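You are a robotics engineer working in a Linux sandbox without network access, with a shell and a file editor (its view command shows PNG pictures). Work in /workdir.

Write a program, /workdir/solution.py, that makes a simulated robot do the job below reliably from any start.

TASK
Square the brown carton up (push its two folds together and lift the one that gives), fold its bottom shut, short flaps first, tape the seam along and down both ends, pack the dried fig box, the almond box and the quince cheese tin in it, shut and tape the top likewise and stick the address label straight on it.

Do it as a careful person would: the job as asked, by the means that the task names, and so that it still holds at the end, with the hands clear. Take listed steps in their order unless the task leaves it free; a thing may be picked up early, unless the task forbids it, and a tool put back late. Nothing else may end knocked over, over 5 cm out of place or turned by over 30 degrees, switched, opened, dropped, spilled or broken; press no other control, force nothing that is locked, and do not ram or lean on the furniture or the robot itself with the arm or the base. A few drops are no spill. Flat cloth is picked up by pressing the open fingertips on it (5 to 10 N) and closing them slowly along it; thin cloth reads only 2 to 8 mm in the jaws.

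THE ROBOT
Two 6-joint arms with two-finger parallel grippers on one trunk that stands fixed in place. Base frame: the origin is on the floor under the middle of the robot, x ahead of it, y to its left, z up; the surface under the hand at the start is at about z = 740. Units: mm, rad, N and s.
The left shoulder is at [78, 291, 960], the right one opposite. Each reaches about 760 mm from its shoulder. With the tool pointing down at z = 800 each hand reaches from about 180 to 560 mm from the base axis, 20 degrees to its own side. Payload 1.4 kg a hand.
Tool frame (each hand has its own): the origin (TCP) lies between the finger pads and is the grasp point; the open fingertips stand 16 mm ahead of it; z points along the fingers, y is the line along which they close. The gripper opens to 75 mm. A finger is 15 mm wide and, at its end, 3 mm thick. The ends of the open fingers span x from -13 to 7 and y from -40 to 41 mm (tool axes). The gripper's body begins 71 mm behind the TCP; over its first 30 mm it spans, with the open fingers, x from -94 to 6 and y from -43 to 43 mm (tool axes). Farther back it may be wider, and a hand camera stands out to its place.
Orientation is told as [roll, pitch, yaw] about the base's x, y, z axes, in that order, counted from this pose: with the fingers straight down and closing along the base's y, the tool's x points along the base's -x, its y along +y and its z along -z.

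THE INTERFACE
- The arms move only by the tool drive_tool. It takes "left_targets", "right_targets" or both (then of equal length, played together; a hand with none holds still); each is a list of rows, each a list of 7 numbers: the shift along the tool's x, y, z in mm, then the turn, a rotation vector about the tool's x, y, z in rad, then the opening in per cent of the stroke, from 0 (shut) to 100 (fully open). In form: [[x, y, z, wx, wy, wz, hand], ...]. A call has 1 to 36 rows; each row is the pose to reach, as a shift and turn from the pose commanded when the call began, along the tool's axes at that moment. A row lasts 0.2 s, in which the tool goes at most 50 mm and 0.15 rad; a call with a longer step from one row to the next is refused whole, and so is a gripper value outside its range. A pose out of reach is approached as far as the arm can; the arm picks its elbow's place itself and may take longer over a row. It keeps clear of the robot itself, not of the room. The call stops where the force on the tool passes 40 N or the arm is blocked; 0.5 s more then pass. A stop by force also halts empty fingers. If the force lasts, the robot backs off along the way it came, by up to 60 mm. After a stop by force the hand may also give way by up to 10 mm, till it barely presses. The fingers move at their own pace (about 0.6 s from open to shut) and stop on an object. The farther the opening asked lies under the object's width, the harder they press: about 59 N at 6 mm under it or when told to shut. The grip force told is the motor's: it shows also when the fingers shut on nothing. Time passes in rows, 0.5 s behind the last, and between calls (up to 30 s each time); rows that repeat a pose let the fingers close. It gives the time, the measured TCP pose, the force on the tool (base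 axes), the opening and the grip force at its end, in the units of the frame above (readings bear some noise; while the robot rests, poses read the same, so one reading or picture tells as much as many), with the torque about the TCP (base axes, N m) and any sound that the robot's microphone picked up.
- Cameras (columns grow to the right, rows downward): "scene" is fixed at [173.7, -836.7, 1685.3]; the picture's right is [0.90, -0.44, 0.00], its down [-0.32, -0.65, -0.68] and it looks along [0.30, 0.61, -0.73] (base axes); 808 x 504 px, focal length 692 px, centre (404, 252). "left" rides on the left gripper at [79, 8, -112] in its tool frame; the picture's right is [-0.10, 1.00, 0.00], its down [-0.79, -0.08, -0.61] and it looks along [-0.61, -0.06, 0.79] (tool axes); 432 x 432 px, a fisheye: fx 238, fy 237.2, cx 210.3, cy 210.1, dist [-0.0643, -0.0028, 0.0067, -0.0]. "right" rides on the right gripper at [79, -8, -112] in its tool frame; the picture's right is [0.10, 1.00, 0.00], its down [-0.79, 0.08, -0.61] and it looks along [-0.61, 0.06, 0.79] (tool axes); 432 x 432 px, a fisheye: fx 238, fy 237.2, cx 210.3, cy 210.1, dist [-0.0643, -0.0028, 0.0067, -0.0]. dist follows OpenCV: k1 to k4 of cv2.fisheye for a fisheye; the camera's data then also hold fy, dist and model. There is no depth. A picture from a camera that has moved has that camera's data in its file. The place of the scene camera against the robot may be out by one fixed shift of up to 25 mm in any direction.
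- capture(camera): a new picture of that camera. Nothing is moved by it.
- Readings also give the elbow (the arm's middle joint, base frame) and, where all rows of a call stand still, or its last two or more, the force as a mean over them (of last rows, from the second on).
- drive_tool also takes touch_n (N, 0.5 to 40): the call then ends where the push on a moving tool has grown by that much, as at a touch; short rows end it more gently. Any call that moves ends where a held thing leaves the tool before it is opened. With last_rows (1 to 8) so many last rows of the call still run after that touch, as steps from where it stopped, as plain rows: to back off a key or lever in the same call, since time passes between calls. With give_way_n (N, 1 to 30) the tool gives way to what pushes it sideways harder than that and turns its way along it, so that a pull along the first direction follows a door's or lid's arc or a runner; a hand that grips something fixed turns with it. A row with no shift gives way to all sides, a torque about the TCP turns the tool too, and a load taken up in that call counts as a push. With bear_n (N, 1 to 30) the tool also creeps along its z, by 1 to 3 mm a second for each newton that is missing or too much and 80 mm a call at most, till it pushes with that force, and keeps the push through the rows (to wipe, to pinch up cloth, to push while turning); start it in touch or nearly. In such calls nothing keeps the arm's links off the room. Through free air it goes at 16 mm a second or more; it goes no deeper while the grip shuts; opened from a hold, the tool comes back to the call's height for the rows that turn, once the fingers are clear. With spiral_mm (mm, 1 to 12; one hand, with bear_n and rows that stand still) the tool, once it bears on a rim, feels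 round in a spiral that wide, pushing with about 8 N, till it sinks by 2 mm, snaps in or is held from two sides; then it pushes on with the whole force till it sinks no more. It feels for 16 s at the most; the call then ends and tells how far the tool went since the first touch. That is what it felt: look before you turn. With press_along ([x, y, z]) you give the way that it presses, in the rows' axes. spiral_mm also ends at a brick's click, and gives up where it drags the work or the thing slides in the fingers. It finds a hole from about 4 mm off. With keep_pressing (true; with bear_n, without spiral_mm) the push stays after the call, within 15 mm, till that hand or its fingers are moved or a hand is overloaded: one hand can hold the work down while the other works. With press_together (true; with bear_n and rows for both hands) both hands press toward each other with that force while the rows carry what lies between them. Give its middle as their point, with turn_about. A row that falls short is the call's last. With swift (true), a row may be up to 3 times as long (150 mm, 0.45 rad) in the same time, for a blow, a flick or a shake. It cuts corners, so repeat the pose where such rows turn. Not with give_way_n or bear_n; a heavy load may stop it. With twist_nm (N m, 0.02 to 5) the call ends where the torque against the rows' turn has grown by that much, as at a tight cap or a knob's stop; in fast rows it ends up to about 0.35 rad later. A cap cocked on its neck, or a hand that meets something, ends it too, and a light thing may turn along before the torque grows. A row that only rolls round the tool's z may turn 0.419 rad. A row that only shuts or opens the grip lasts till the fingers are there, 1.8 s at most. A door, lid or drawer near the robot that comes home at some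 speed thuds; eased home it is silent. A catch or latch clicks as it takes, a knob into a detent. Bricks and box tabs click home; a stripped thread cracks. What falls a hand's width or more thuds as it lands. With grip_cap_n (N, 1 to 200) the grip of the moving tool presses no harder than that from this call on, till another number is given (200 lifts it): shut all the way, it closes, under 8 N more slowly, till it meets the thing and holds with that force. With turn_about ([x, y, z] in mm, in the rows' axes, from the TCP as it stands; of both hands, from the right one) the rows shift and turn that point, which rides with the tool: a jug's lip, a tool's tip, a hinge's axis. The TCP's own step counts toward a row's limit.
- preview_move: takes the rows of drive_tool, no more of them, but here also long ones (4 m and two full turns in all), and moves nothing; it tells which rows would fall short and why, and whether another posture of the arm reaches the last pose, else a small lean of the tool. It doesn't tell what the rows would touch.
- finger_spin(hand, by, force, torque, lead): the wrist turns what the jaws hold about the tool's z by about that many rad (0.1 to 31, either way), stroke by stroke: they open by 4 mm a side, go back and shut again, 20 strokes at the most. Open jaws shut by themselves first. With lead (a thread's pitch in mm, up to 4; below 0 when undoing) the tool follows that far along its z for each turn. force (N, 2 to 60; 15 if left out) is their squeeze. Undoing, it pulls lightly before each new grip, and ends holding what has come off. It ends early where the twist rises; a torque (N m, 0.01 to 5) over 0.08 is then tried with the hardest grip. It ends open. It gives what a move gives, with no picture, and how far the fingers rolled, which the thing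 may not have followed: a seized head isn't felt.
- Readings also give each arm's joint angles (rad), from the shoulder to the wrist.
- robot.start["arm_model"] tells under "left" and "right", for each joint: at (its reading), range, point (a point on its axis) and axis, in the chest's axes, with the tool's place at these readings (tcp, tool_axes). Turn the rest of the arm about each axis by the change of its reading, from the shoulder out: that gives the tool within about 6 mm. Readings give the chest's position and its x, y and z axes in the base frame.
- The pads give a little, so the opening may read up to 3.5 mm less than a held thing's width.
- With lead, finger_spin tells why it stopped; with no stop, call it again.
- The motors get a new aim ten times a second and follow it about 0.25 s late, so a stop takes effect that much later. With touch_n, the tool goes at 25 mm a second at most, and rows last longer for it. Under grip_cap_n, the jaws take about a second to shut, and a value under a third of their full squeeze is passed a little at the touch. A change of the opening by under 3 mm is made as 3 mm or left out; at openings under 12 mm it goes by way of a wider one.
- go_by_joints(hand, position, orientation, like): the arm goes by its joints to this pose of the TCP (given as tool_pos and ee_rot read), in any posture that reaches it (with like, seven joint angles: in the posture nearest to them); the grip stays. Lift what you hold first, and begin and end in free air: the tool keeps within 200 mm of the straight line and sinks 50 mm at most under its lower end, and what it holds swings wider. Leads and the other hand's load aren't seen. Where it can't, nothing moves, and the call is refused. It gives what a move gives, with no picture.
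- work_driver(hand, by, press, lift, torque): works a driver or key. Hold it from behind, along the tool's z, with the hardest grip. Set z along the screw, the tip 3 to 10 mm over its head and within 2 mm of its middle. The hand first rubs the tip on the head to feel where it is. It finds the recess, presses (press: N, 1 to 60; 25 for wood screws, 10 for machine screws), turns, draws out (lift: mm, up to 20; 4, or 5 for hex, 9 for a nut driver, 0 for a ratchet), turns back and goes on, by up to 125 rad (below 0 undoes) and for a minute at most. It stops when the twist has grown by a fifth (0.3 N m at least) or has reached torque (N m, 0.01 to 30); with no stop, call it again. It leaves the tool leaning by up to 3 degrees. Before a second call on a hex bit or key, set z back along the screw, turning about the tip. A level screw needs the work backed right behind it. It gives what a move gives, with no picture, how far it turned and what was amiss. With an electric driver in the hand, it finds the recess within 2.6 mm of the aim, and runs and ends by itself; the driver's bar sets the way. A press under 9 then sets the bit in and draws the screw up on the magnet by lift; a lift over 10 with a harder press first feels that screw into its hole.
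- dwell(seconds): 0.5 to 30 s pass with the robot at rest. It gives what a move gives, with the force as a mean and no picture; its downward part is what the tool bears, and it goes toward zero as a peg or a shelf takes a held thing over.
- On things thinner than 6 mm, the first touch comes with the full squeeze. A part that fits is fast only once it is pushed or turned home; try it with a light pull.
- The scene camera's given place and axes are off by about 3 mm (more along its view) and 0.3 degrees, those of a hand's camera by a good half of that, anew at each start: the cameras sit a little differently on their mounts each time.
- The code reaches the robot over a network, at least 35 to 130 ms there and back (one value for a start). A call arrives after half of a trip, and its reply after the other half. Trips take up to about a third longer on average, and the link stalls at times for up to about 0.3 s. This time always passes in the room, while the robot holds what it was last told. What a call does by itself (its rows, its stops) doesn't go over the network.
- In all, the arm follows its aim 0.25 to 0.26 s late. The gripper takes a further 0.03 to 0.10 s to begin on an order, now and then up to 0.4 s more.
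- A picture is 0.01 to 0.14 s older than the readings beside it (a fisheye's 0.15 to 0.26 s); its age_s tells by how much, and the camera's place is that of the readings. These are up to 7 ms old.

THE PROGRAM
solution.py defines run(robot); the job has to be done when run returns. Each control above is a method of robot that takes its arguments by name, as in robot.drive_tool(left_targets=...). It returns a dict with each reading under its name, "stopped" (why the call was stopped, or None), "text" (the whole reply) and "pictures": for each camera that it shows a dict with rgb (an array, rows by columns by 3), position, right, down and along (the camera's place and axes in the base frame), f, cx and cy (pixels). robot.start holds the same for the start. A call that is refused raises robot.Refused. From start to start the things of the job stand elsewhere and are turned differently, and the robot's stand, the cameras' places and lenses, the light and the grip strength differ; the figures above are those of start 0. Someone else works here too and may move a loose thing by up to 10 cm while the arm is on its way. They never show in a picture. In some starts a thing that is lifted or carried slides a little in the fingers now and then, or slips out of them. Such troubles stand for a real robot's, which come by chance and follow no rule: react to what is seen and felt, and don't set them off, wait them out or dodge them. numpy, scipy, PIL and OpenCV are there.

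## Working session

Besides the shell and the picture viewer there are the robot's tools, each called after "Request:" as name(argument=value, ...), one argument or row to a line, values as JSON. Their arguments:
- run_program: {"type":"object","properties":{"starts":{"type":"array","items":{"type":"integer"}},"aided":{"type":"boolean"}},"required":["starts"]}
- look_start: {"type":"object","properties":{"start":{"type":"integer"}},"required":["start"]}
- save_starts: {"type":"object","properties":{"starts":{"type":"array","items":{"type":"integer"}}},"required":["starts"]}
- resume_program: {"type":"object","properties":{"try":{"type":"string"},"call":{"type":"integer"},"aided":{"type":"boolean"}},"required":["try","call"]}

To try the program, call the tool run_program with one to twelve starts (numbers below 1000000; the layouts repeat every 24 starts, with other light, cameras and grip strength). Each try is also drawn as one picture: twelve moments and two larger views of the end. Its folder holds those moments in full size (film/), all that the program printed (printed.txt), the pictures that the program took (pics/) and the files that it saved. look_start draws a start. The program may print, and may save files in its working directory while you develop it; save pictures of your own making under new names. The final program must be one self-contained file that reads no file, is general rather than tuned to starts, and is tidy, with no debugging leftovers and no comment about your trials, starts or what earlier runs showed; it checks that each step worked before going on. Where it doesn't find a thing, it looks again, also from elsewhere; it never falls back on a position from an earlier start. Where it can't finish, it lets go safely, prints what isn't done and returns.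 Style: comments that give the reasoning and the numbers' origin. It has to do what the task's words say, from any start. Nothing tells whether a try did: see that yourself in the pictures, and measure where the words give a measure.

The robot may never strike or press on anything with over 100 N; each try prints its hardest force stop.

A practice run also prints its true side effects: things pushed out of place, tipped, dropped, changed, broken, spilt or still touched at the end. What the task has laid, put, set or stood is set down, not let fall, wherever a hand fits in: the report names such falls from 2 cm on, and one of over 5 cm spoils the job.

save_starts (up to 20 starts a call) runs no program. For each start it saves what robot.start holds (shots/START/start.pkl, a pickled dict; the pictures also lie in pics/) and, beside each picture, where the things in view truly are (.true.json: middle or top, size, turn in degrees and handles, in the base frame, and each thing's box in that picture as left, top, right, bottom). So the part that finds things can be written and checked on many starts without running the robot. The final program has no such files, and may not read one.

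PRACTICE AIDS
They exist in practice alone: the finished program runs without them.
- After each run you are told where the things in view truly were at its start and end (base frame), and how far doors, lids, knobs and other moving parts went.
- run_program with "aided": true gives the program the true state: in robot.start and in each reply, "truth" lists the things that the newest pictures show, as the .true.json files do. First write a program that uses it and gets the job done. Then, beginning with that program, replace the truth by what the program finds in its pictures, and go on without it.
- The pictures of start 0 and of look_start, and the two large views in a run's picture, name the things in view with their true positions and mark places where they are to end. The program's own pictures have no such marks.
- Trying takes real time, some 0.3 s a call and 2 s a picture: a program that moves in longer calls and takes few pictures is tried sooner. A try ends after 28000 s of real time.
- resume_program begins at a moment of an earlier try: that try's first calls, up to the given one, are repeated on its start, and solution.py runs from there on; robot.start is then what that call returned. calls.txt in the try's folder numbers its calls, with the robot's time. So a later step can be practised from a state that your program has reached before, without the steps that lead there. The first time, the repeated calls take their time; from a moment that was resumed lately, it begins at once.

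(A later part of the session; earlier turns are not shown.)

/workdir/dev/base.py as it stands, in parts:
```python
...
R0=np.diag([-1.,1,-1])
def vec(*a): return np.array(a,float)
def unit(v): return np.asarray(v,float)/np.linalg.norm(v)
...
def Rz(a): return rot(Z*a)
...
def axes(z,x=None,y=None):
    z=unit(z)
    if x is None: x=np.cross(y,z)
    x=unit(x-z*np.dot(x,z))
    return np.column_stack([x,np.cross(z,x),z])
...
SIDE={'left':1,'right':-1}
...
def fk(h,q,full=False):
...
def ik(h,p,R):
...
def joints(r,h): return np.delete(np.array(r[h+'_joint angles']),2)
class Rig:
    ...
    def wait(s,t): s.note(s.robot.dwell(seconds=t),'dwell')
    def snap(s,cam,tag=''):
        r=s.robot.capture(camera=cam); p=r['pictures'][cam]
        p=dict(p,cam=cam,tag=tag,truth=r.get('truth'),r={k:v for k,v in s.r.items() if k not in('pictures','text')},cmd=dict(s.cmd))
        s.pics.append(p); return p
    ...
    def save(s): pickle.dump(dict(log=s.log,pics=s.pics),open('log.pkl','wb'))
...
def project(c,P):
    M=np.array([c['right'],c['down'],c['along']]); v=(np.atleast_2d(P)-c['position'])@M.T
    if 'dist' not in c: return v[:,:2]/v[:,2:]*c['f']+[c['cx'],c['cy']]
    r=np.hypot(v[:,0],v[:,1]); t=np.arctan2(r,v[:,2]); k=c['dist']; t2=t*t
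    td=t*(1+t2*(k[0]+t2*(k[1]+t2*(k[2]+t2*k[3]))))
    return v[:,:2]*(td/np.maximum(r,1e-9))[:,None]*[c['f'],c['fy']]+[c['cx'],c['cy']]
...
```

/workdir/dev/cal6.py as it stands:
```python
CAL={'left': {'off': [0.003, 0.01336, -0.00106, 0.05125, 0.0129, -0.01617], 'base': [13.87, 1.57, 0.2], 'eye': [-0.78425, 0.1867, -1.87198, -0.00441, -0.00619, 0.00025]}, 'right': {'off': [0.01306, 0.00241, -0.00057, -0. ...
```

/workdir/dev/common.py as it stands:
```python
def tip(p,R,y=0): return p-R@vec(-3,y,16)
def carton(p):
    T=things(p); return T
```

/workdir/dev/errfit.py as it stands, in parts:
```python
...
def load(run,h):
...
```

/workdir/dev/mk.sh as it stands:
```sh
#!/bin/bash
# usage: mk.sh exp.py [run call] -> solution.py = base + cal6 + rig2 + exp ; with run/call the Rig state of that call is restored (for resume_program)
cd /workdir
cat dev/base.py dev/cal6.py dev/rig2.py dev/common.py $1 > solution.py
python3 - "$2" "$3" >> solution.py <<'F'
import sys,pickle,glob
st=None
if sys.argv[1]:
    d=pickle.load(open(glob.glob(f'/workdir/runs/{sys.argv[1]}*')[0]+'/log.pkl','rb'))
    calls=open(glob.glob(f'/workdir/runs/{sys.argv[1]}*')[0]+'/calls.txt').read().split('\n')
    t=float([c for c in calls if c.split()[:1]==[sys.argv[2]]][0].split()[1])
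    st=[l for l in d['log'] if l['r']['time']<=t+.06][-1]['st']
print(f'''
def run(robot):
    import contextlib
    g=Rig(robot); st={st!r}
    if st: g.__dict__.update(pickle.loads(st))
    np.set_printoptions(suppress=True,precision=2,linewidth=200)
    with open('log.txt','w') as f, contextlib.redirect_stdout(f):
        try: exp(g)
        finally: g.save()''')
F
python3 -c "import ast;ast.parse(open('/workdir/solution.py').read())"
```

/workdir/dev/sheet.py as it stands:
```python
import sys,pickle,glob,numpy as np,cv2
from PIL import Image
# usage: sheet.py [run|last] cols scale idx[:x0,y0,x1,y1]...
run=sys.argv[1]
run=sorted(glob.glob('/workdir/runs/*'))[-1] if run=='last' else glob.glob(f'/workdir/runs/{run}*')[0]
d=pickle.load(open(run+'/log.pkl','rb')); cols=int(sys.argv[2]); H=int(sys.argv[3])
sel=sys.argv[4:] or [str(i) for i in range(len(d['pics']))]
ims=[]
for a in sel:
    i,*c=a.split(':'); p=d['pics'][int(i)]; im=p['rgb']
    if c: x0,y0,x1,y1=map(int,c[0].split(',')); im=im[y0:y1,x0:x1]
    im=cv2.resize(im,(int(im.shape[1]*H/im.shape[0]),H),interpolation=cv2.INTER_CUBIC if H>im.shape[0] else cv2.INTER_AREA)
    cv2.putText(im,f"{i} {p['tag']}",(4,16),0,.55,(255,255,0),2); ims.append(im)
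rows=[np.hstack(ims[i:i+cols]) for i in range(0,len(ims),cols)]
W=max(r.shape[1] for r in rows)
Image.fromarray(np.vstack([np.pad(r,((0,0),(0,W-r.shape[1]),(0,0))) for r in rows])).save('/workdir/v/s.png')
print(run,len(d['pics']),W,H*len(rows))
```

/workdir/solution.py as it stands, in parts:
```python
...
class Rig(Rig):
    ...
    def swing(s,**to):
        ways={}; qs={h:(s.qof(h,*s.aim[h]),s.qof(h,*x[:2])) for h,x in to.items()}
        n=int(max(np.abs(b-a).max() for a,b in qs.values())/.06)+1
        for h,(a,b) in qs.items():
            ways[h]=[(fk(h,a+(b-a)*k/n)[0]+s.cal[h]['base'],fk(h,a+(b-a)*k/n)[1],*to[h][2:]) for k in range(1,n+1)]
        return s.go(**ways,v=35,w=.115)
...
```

View /workdir/v/s.png

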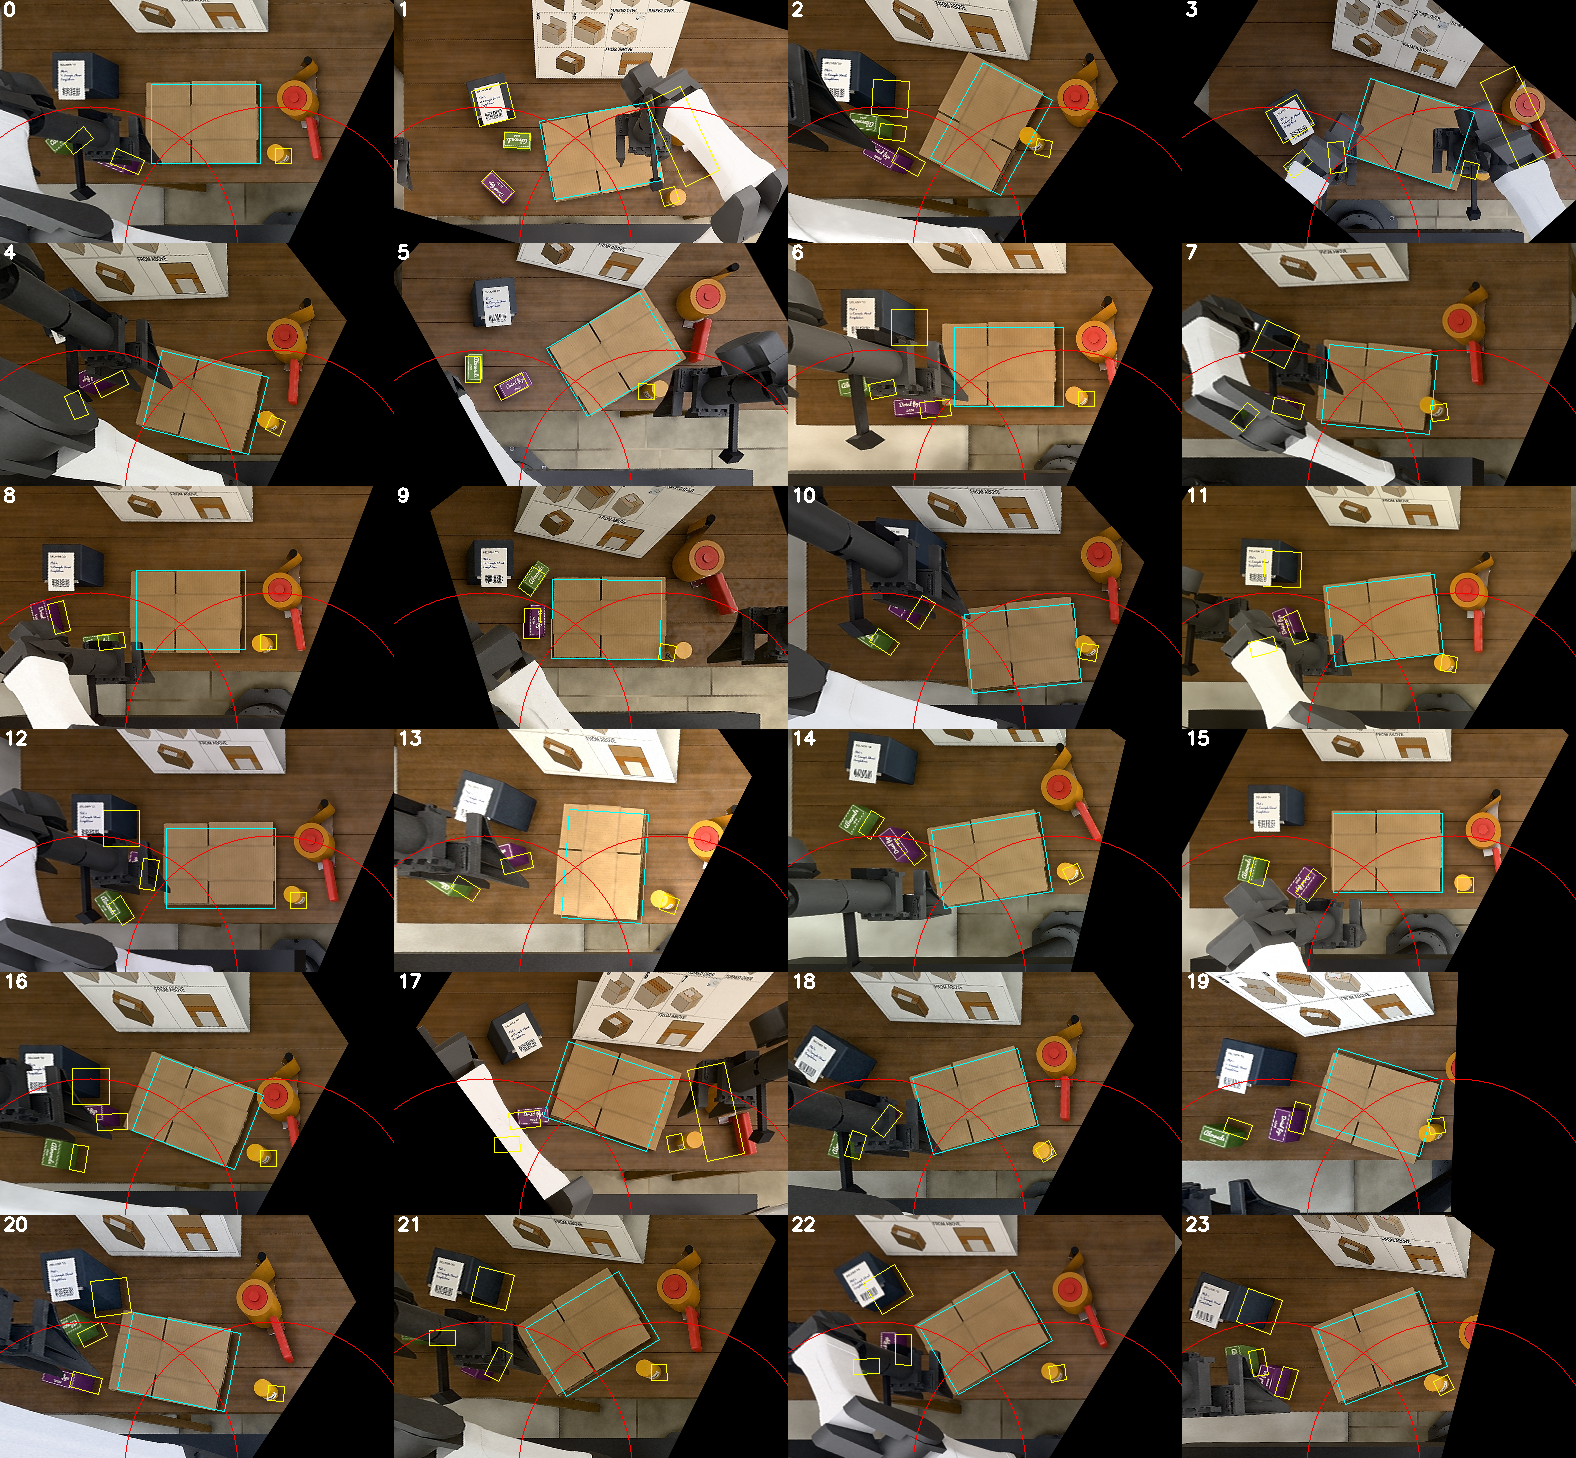

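```bash
cd /workdir; cat > dev/ov.py <<'F'
import sys,pickle,glob
exec(open('/workdir/dev/base.py').read()); exec(open('/workdir/dev/cal6.py').read())
from PIL import Image
def axes_draw(im,c,h,q,base,k,off):
    p,R,P,A=fk(h,q,True); p=p+base; P=[x+base for x in P]
    def L(a,b,col): 
        u=(project(c,np.array([a,b]))-off)*k; cv2.line(im,tuple(u[0].astype(int)),tuple(u[1].astype(int)),col,1,cv2.LINE_AA)
    for a,b in zip(P[:-1],P[1:]): L(a,b,(255,0,0))
    def box(x0,x1,y0,y1,z0,z1,col):
        V=lambda i,j,l:p+R@vec((x0,x1)[i],(y0,y1)[j],(z0,z1)[l])
        for i in(0,1):
            for j in(0,1): L(V(0,i,j),V(1,i,j),col);L(V(i,0,j),V(i,1,j),col);L(V(i,j,0),V(i,j,1),col)
    box(-94,6,-43,43,-101,-71,(0,255,0)); box(-13,7,-40,40,16,16,(0,255,0)); box(-44,-44,0,0,-166,-101,(255,0,0)); box(77,81,-SIDE[h]*-8-2,-SIDE[h]*-8+2,-114,-110,(0,255,255))
out=[]
for run in sys.argv[1:]:
    d=pickle.load(open(glob.glob(f'/workdir/runs/{run}*')[0]+'/log.pkl','rb')); c=[p for p in d['pics'] if p['cam']=='scene'][-1]; print(c['position'])
    c=dict(c); c['position']=np.array(c['position'])+vec(*eval(open('/workdir/dev/shift6').read()))
    q={h:joints(c['r'],h)+np.array(CAL[h]['off']) for h in SIDE}
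    m=project(c,(fk('left',q['left'],True)[2][4]+fk('right',q['right'],True)[2][4])/2)[0]; off=np.clip(m-[200,160],0,[408,184]).astype(int); k=2.2
    im=cv2.resize(c['rgb'][off[1]:off[1]+320,off[0]:off[0]+400],None,fx=k,fy=k,interpolation=cv2.INTER_CUBIC); im=(255*(im/255.)**.65).astype(np.uint8)
    for h in SIDE: axes_draw(im,c,h,q[h],np.array(CAL[h]['base']),k,off)
    out.append(im)
Image.fromarray(np.vstack([np.hstack(out[i:i+2]) for i in range(0,len(out),2)])).save('/workdir/v/s.png')
F
cat > /tmp/sh.py <<'F'
exec(open('/workdir/dev/base.py').read())
import json
st=pickle.load(open('/workdir/shots/6/start.pkl','rb')); c=st['pictures']['scene']
print(c['position'],c['along'],c['right'])
F
python3 /tmp/sh.py; echo "0,0,0" > dev/shift6; python3 - <<'F'
exec(open('/workdir/dev/base.py').read())
from PIL import Image
d=pickle.load(open('/workdir/runs/011_start6/log.pkl','rb')); c=d['pics'][-1]
st=pickle.load(open('/workdir/shots/6/start.pkl','rb')); c=st['pictures']['scene']
import json
T=json.load(open('/workdir/shots/6/pics/000_scene.true.json'))
T=T['things'] if isinstance(T,dict) else T
from scipy.optimize import least_squares
obs=[t for t in T if t['name'] in('dried fig box','almond box','quince cheese tin','address label','label feeder')]
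def res(s):
    cc=dict(c,position=np.array(c['position'])+s); r=[]
    for t in obs:
        V=np.array([[i,j,k] for i in(-.5,.5) for j in(-.5,.5) for k in(-.5,.5)])*t['size']@Rz(t['yaw']*D).T+t['centre']
        u=project(cc,V); r+=list(np.r_[u.min(0),u.max(0)]-t['box'])
    return r
s=least_squares(res,np.zeros(3),loss='soft_l1'); print(s.x,np.round(s.fun)); open('/workdir/dev/shift6','w').write(','.join(map(str,s.x.round(1))))
F
python3 dev/ov.py 011 015 009 013
```

```text
[ 249.3 -666.2 1417.3] [ 0.2741  0.6264 -0.7297] [ 0.9161 -0.4009  0.    ]
[ -3.23619018 -21.93357985 -16.03386817] [  0.  -2.   0.  -1.   0.  -0.   6.   9.  -9. -14.   6.   1.  -5.  -0.
  -0.   3.  -3.  -1.   0.   2.]
[ 249.3 -666.2 1417.3]
[ 249.3 -666.2 1417.3]
[ 249.3 -666.2 1417.3]
[ 249.3 -666.2 1417.3]
```

View /workdir/v/s.png

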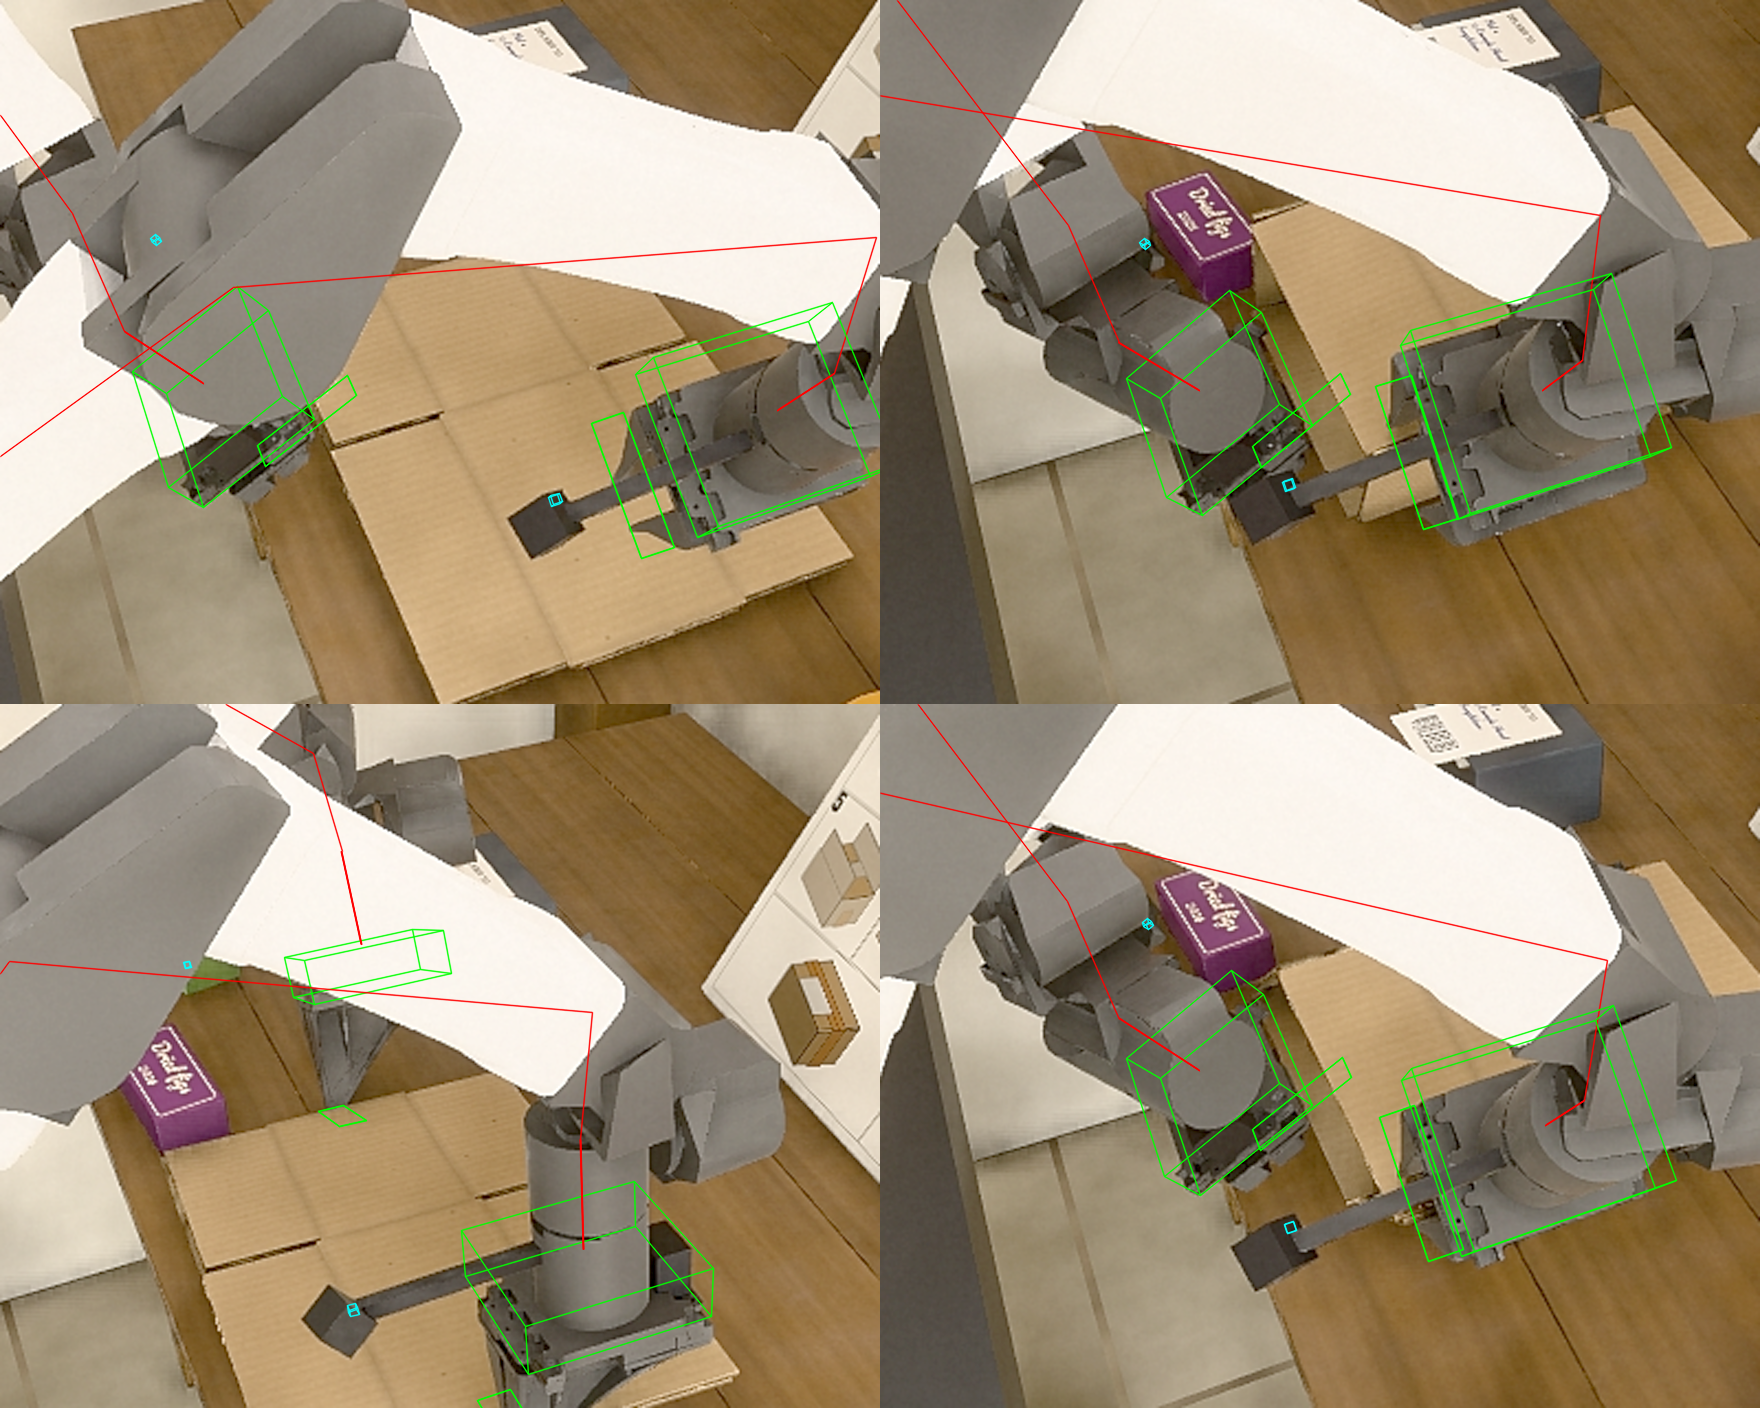

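```bash
cd /workdir; python3 - <<'F'
import pickle,glob
for r in ('003','004','005'):
    d=pickle.load(open(glob.glob(f'runs/{r}*')[0]+'/log.pkl','rb')); print(r,[(i,p['cam'][0],p['tag']) for i,p in enumerate(d['pics'])])
F
cat dev/e2.py | head -40
```

```text
def exp(g):
    yaw=-11.5*D; A=Rz(yaw); c=vec(414,8,0)
    P=lambda x,y,z: c+A@vec(x,y,z)
    RR=A@Rx(45*D)@R0; RL=A@Rx(-30*D)@R0
    gap=25
    tipR=lambda p: p-RR@vec(-3,-gap/2-2,16)
    tipL=lambda p: p-RL@vec(-3,0,16)
    g.go(right=(tipR(P(0,-200,800)),RR,gap/.75),left=(tipL(P(0,195,800)),RL,0))
    g.go(right=(tipR(P(0,-200,760)),RR),left=(tipL(P(0,195,760)),RL),v=20)
    g.show('left'); g.show('right')
    g.hand('right',(tipR(P(0,-200,720)),RR),v=4,touch_n=5); g.show('right','table'); print(g.r['text'][:300])
    g.hand('left',(tipL(P(0,195,720)),RL),v=4,touch_n=5); g.show('left','table')
    g.snap('right','t'); g.snap('left','t')
    g.hand('left',(g.cmd['left'][0]+A@vec(0,-12,0),RL),v=4); g.show('left','in')
    g.hand('right',(g.cmd['right'][0]+A@vec(0,35,0),RR),v=6); g.show('right','in'); g.show('left')
    g.snap('right','in'); state(g.snap('scene','in'))
    def arc(a): return P(0,-30-148*np.cos(a*D),743+148*np.sin(a*D))
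    a0=5
    for a in (15,30,60,90):
        g.hand('right',*[(arc(b),RR) for b in np.arange(a0+5,a+1,5)],v=8,hold=2); a0=a
        g.show('right',str(a)); g.show('left'); state(g.snap('scene',str(a)))
    g.snap('right','90')
    g.hand('right',(g.cmd['right'][0]+A@vec(0,-60,40),RR),v=8); state(g.snap('scene','free'))
    g.wait(5); state(g.snap('scene','later'))Traceback (most recent call last):
  File "<stdin>", line 3, in <module>
FileNotFoundError: [Errno 2] No such file or directory: 'runs/003_start0/log.pkl'
```

```bash
cd /workdir; ls runs/003_start0 runs/003_start0/pics | head -40 | tr '\n' ' '; python3 - <<'F'
import pickle,glob
for r in ('004','005','006'):
    try:
        d=pickle.load(open(glob.glob(f'runs/{r}*')[0]+'/log.pkl','rb')); print(r,[(i,p['cam'][0],p['tag']) for i,p in enumerate(d['pics'])][:40])
    except Exception as e: print(e)
F
cat dev/e1.py | head -50; ls v
```

```text
runs/003_start0: calls.txt film film.png pics printed.txt solution.py  runs/003_start0/pics: 000_left.json 000_left.png 000_right.json 000_right.png 000_scene.json 000_scene.png 005_right.json 005_right.png 009_left.json 009_left.png 010_scene.json 010_scene.png 004 [(0, 'r', 'over'), (1, 'r', 'over2'), (2, 'r', 'above'), (3, 'r', 'at'), (4, 'r', 'shut'), (5, 'r', 'up'), (6, 's', 'up'), (7, 'r', 'turned'), (8, 's', 'up'), (9, 'l', ''), (10, 'l', ''), (11, 'l', ''), (12, 'l', ''), (13, 'r', 'end')]
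005 [(0, 'r', 't'), (1, 'l', 't'), (2, 'r', 'in'), (3, 's', 'in'), (4, 's', '15'), (5, 's', '30'), (6, 's', '60'), (7, 's', '90'), (8, 'r', '90'), (9, 's', 'free'), (10, 's', 'later')]
006 [(0, 's', 'clear'), (1, 'l', ''), (2, 'l', ''), (3, 's', 'left'), (4, 'l', ''), (5, 'l', ''), (6, 'l', ''), (7, 's', 'left'), (8, 'l', ''), (9, 'l', ''), (10, 'l', ''), (11, 's', 'left'), (12, 'l', ''), (13, 'l', ''), (14, 'l', ''), (15, 's', 'left'), (16, 'l', ''), (17, 'l', ''), (18, 'l', ''), (19, 's', 'left'), (20, 'l', ''), (21, 'l', ''), (22, 'l', ''), (23, 's', 'left'), (24, 'l', ''), (25, 'l', ''), (26, 'l', ''), (27, 's', 'left'), (28, 'l', ''), (29, 'l', ''), (30, 'l', ''), (31, 's', 'left'), (32, 'l', ''), (33, 'l', ''), (34, 'l', ''), (35, 's', 'left'), (36, 'r', ''), (37, 'r', ''), (38, 's', 'right'), (39, 'r', '')]
def exp(g):
    h='right'; yaw=10*D
    hd=vec(464,-466,769)+Rz(yaw)@vec(-94,-17,0)
    R=Rz(yaw)@R0
    g.go(right=(hd+vec(120,30,110),Rz(yaw)@Ry(-0.3)@R0),left=(vec(330,300,950),R0)); g.snap(h,'over'); g.show(h)
    g.hand(h,(hd+vec(190,30,90),Rz(yaw)@Ry(-0.3)@R0)); g.snap(h,'over2'); g.show(h)
    g.hand(h,(hd+vec(0,0,110),R)); g.snap(h,'above'); g.show(h)
    g.hand(h,(hd+Rz(yaw)@vec(10,0,0),R),v=20); g.snap(h,'at'); g.show(h)
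    g.setgrip(h,0); g.show(h,'shut'); g.snap(h,'shut')
    g.hand(h,(g.cmd[h][0]+vec(0,0,100),R),v=15,hold=3); g.show(h,'up'); g.snap(h,'up'); g.snap('scene','up')
    R2=Rz(90*D)@R0
    g.hand(h,(vec(380,-300,880),R),(vec(380,-150,880),R2),v=25,hold=3); g.show(h,'turned'); g.snap(h,'turned'); g.snap('scene','up')
    for p,Q in [(vec(400,170,900),Rz(-80*D)@R0),(vec(430,150,930),Rz(-80*D)@Ry(10*D)@R0),(vec(470,170,880),Rz(-110*D)@Ry(-15*D)@R0),(vec(330,170,880),Rz(-60*D)@Ry(-15*D)@R0)]:
        g.hand('left',(p+vec(0,0,40),Q)); g.snap('left')
    g.snap(h,'end')
    for p in g.pics:
        t=things(p).get('red tape gun')
        print(p['tag'],t)
all0.png
all1.png
all2.png
all3.png
o.png
rest.png
s.png
s0.png
s0card.png
s0gun.png
```

```bash
cd /workdir; python3 dev/sheet.py 004 3 560 0:40,0,400,360 1:40,0,400,360 9:30,0,400,370 10:30,0,400,370 11:30,0,400,370 12:30,0,400,370
```

```text
/workdir/runs/004_start12 14 1680 1120
```

View /workdir/v/s.png

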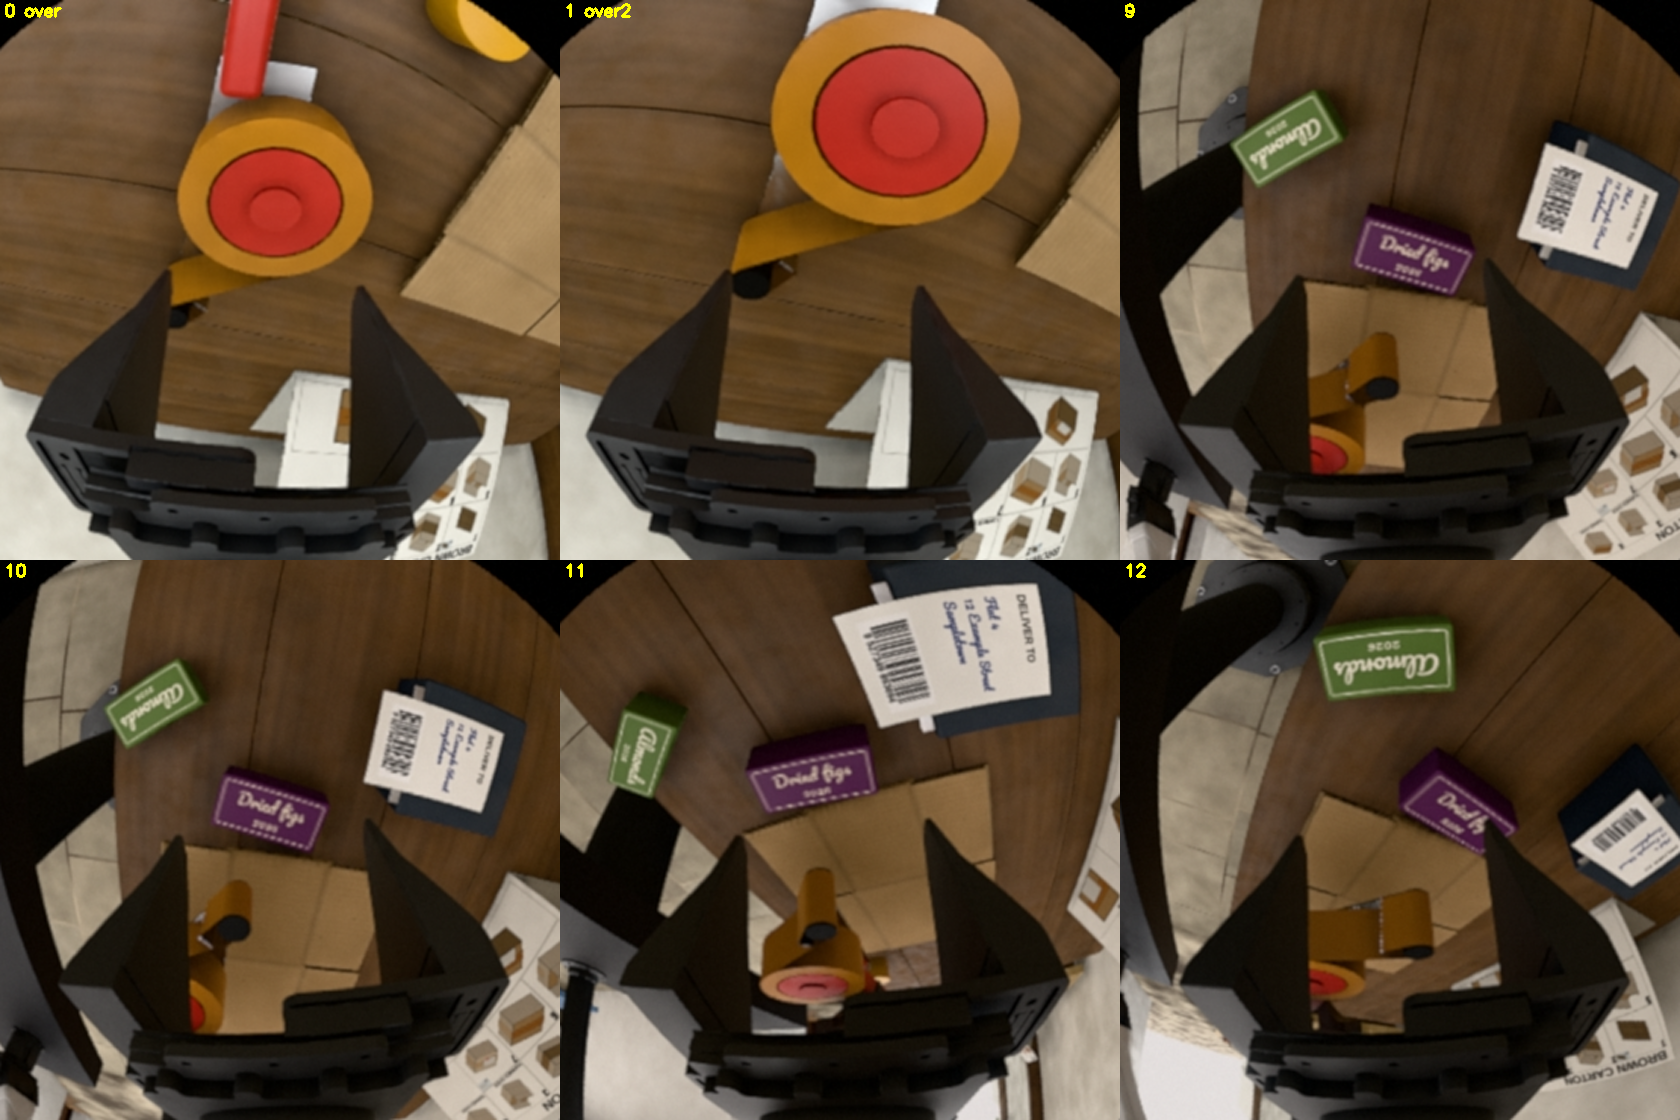

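View /workdir/v/s0gun.png

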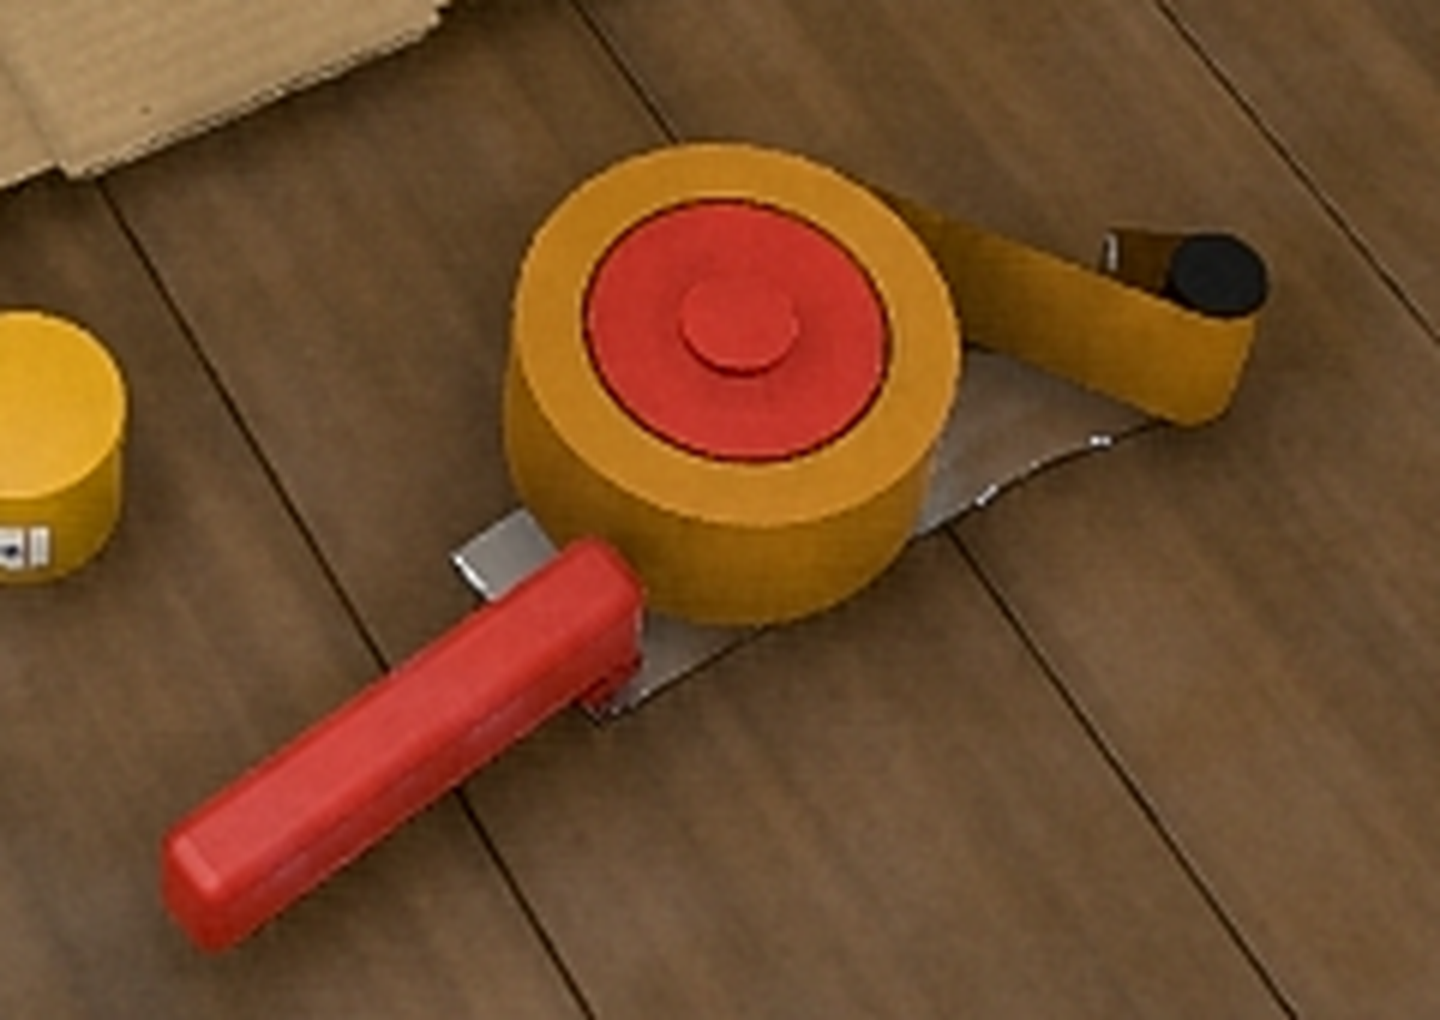

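```bash
cd /workdir
cat > dev/e8.py <<'F'
def exp(g):
    # right gripper hangs at T; left camera looks at it
    T=vec(380,-60,900); cam=vec(79,8,-112); al=unit(vec(-.61,-.06,.79))
    def view(d,dist,roll):
        # left tool so that the target lies toward the tool's +z, off to +x side
        R=axes(d,x=roll); tgt=T+vec(0,0,60); return tgt-R@(cam+dist*unit(vec(-.15,0,1))),R
    for yaw,grip in((0,100),(-75,100),(-75,0),(75,100)):
        p,R=view(unit(vec(.25,-1,-.1)),270,vec(0,0,1))
        print(ik('left',p,R),ik('right',T,Rz(yaw*D)@R0))
        g.swing(left=(p,R,0),right=(T,Rz(yaw*D)@R0,grip)); g.wait(.6); g.snap('left')
F
dev/mk.sh dev/e8.py; cat > dev/dry.py <<'F'
# dry run: prints IK margins only
import sys,re
src=open('/workdir/solution.py').read(); exec(src[:src.index('def run(robot)')])
F
python3 - <<'F'
exec(open('/workdir/dev/base.py').read())
T=vec(380,-60,900); cam=vec(79,8,-112)
R=axes(unit(vec(.25,-1,-.1)),x=Z); p=T+vec(0,0,60)-R@(cam+270*unit(vec(-.15,0,1))); print(p,ik('left',p,R))
F
```

```text
[349.4285508   95.27064181 936.20210214] (array([ 0.1608784 ,  0.59884255,  2.73907659, -1.52617061,  0.41659753,
        2.92055476]), np.float64(-0.8610647630212731))
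```

```bash
cd /workdir; sed -i 's/view(unit(vec(.25,-1,-.1)),270,vec(0,0,1))/view(unit(vec(.45,-1,-.1)),250,vec(0,0,-1))/' dev/e8.py; sed -i 's/T=vec(380,-60,900)/T=vec(400,-100,880)/' dev/e8.py; dev/mk.sh dev/e8.py; python3 - <<'F'
exec(open('/workdir/dev/base.py').read())
T=vec(400,-100,880); cam=vec(79,8,-112)
R=axes(unit(vec(.45,-1,-.1)),x=-Z); p=T+vec(0,0,60)-R@(cam+250*unit(vec(-.15,0,1))); print(p,ik('left',p,R))
for y in (0,-75,75): print(ik('right',T,Rz(y*D)@R0))
F
```

```text
[339.00071422  16.05911312 994.02301126] (array([ 0.57147787, -0.13428838,  2.63378203, -0.82035333,  0.99701594,
       -0.05897304]), np.float64(0.4205479738376616))
(array([0.47996173, 0.67505634, 1.31890692, 1.14762939, 1.57079633,
       0.47996173]), np.float64(0.3882606087515379))
(array([0.42086014, 0.48690243, 1.61813253, 1.0365577 , 1.57079633,
       1.72985708]), np.float64(0.32963292054278126))
(array([ 0.60436929,  0.6498417 ,  1.36064572,  1.13110522,  1.57079633,
       -0.70462765]), np.float64(0.40478477557353854))
```

Request:
run_program(
  starts=[6],
)

```text
start 6: the program ran to its end; ended at 30 s after 13 calls; force stops 0; side effects: none; picture: runs/016_start6/film.png
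truly, at the start (base frame, mm): dried fig box middle [353.0, 113.0, 758.0], turned -84.0 degrees; brown carton inside top [440.0, -55.0, 818.0], turned -90.0 degrees; almond box middle [417.0, 288.0, 757.0], turned -80.0 degrees; quince cheese tin middle [385.0, -385.0, 762.0], turned -90.0 degrees; address label middle [595.0, 200.0, 815.0], turned -90.0 degrees; brown carton back bottom flap middle [396.0, -205.0, 751.0], turned to 0.0 degrees (shut 90.0, open 0.0); brown carton right bottom flap middle [400.0, -235.0, 744.0], turned to -0.0 degrees (shut 90.0, open 0.0); brown carton back wall middle [490.0, -205.0, 751.0], turned to 178.0 degrees (shut 90.0, open 0.0); brown carton front bottom flap middle [396.0, -55.0, 742.0], turned to 0.0 degrees (shut 90.0, open 0.0); brown carton right wall middle [490.0, -235.0, 744.0], turned to 2.0 degrees (shut 90.0, open 0.0); brown carton left bottom flap middle [400.0, -25.0, 748.0], turned to 0.0 degrees (shut 90.0, open 0.0); brown carton left wall middle [490.0, -25.0, 748.0], turned to 2.0 degrees (shut 90.0, open 0.0); brown carton back top flap middle [584.0, -205.0, 751.0], turned to 0.0 degrees (shut 90.0, open 0.0); brown carton right top flap middle [580.0, -235.0, 744.0], turned to -0.0 degrees (shut 90.0, open 0.0); label feeder middle [621.0, 200.0, 777.0], turned -90.0 degrees; brown carton front top flap middle [584.0, -55.0, 742.0], turned to 0.0 degrees (shut 90.0, open 0.0)
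truly, at the end (base frame, mm): dried fig box middle [353.0, 113.0, 758.0], turned -84.0 degrees; brown carton inside top [440.0, -55.0, 818.0], turned -90.0 degrees; almond box middle [417.0, 288.0, 757.0], turned -80.0 degrees; quince cheese tin middle [385.0, -385.0, 762.0], turned -90.0 degrees; address label middle [595.0, 200.0, 815.0], turned -90.0 degrees; brown carton front bottom flap middle [396.0, -55.0, 742.0], turned to 0.0 degrees (shut 90.0, open 0.0); brown carton left bottom flap middle [400.0, -25.0, 748.0], turned to 0.0 degrees (shut 90.0, open 0.0); brown carton back bottom flap middle [396.0, -205.0, 751.0], turned to 0.0 degrees (shut 90.0, open 0.0); brown carton left wall middle [490.0, -25.0, 748.0], turned to 2.0 degrees (shut 90.0, open 0.0); brown carton back wall middle [490.0, -205.0, 751.0], turned to 178.0 degrees (shut 90.0, open 0.0); brown carton right bottom flap middle [400.0, -235.0, 744.0], turned to -0.0 degrees (shut 90.0, open 0.0); brown carton right wall middle [490.0, -235.0, 744.0], turned to 2.0 degrees (shut 90.0, open 0.0); brown carton front top flap middle [584.0, -55.0, 742.0], turned to 0.0 degrees (shut 90.0, open 0.0); brown carton left top flap middle [580.0, -25.0, 748.0], turned to 0.0 degrees (shut 90.0, open 0.0); brown carton back top flap middle [584.0, -205.0, 751.0], turned to 0.0 degrees (shut 90.0, open 0.0); brown carton right top flap middle [580.0, -235.0, 744.0], turned to -0.0 degrees (shut 90.0, open 0.0)
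truly, parts that move: brown carton back bottom flap turns from 90 (shut) to 0 (open) degrees: 0 at the start, 0 to 0 on the way, 0 at the end; brown carton right bottom flap turns from 90 (shut) to 0 (open) degrees: -0 at the start, -0 to -0 on the way, -0 at the end; brown carton back wall turns from 90 (shut) to 0 (open) degrees: 178 at the start, 178 to 178 on the way, 178 at the end; brown carton front bottom flap turns from 90 (shut) to 0 (open) degrees: 0 at the start, 0 to 0 on the way, 0 at the end; brown carton right wall turns from 90 (shut) to 0 (open) degrees: 2 at the start, 2 to 2 on the way, 2 at the end; brown carton left bottom flap turns from 90 (shut) to 0 (open) degrees: 0 at the start, 0 to 0 on the way, 0 at the end; brown carton left wall turns from 90 (shut) to 0 (open) degrees: 2 at the start, 2 to 2 on the way, 2 at the end; brown carton back top flap turns from 90 (shut) to 0 (open) degrees: 0 at the start, 0 to 0 on the way, 0 at the end
```

```bash
cd /workdir; cat > /tmp/v.py <<'F'
exec(open('/workdir/dev/base.py').read())
import glob
from PIL import Image
d=pickle.load(open(sorted(glob.glob('/workdir/runs/*'))[-1]+'/log.pkl','rb')); out=[]
for i,c in enumerate(d['pics']):
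    p,R=c['at']['right']; res=.45
    a=np.arange(-130,130,res); z=np.arange(-230,40,res); A,ZZ=np.meshgrid(a,z)
    if i in(0,): Pl=np.stack([A,0*A+40,ZZ],-1)
    else: Pl=np.stack([0*A+(-3),A,ZZ],-1)
    uv=project(c,p+Pl.reshape(-1,3)@R.T).reshape(*A.shape,2).astype(np.float32)
    im=cv2.remap(c['rgb'],uv[...,0],uv[...,1],cv2.INTER_CUBIC); im=(255*(im/255.)**.5).astype(np.uint8)
    for t in range(-120,130,20): 
        x=int((t+130)/res); im[::6,x]=(255,0,0); cv2.putText(im,str(t),(x-12,12),0,.35,(0,0,255),1)
    for t in range(-220,40,20): 
        y=int((t+230)/res); im[y,::6]=(255,0,0); cv2.putText(im,str(t),(0,y),0,.35,(0,0,255),1)
    print(R.T@(c['position']-p)); out.append(im)
Image.fromarray(np.hstack(out[:3])).save('/workdir/v/s.png')
F
python3 /tmp/v.py
```

```text
[103.51456531 227.7658069  -45.2036079 ]
[247.24961182 -43.03207735 -45.63273646]
[247.48232895 -43.44121048 -46.07879408]
[-193.075093    158.86884466  -43.37133992]
```

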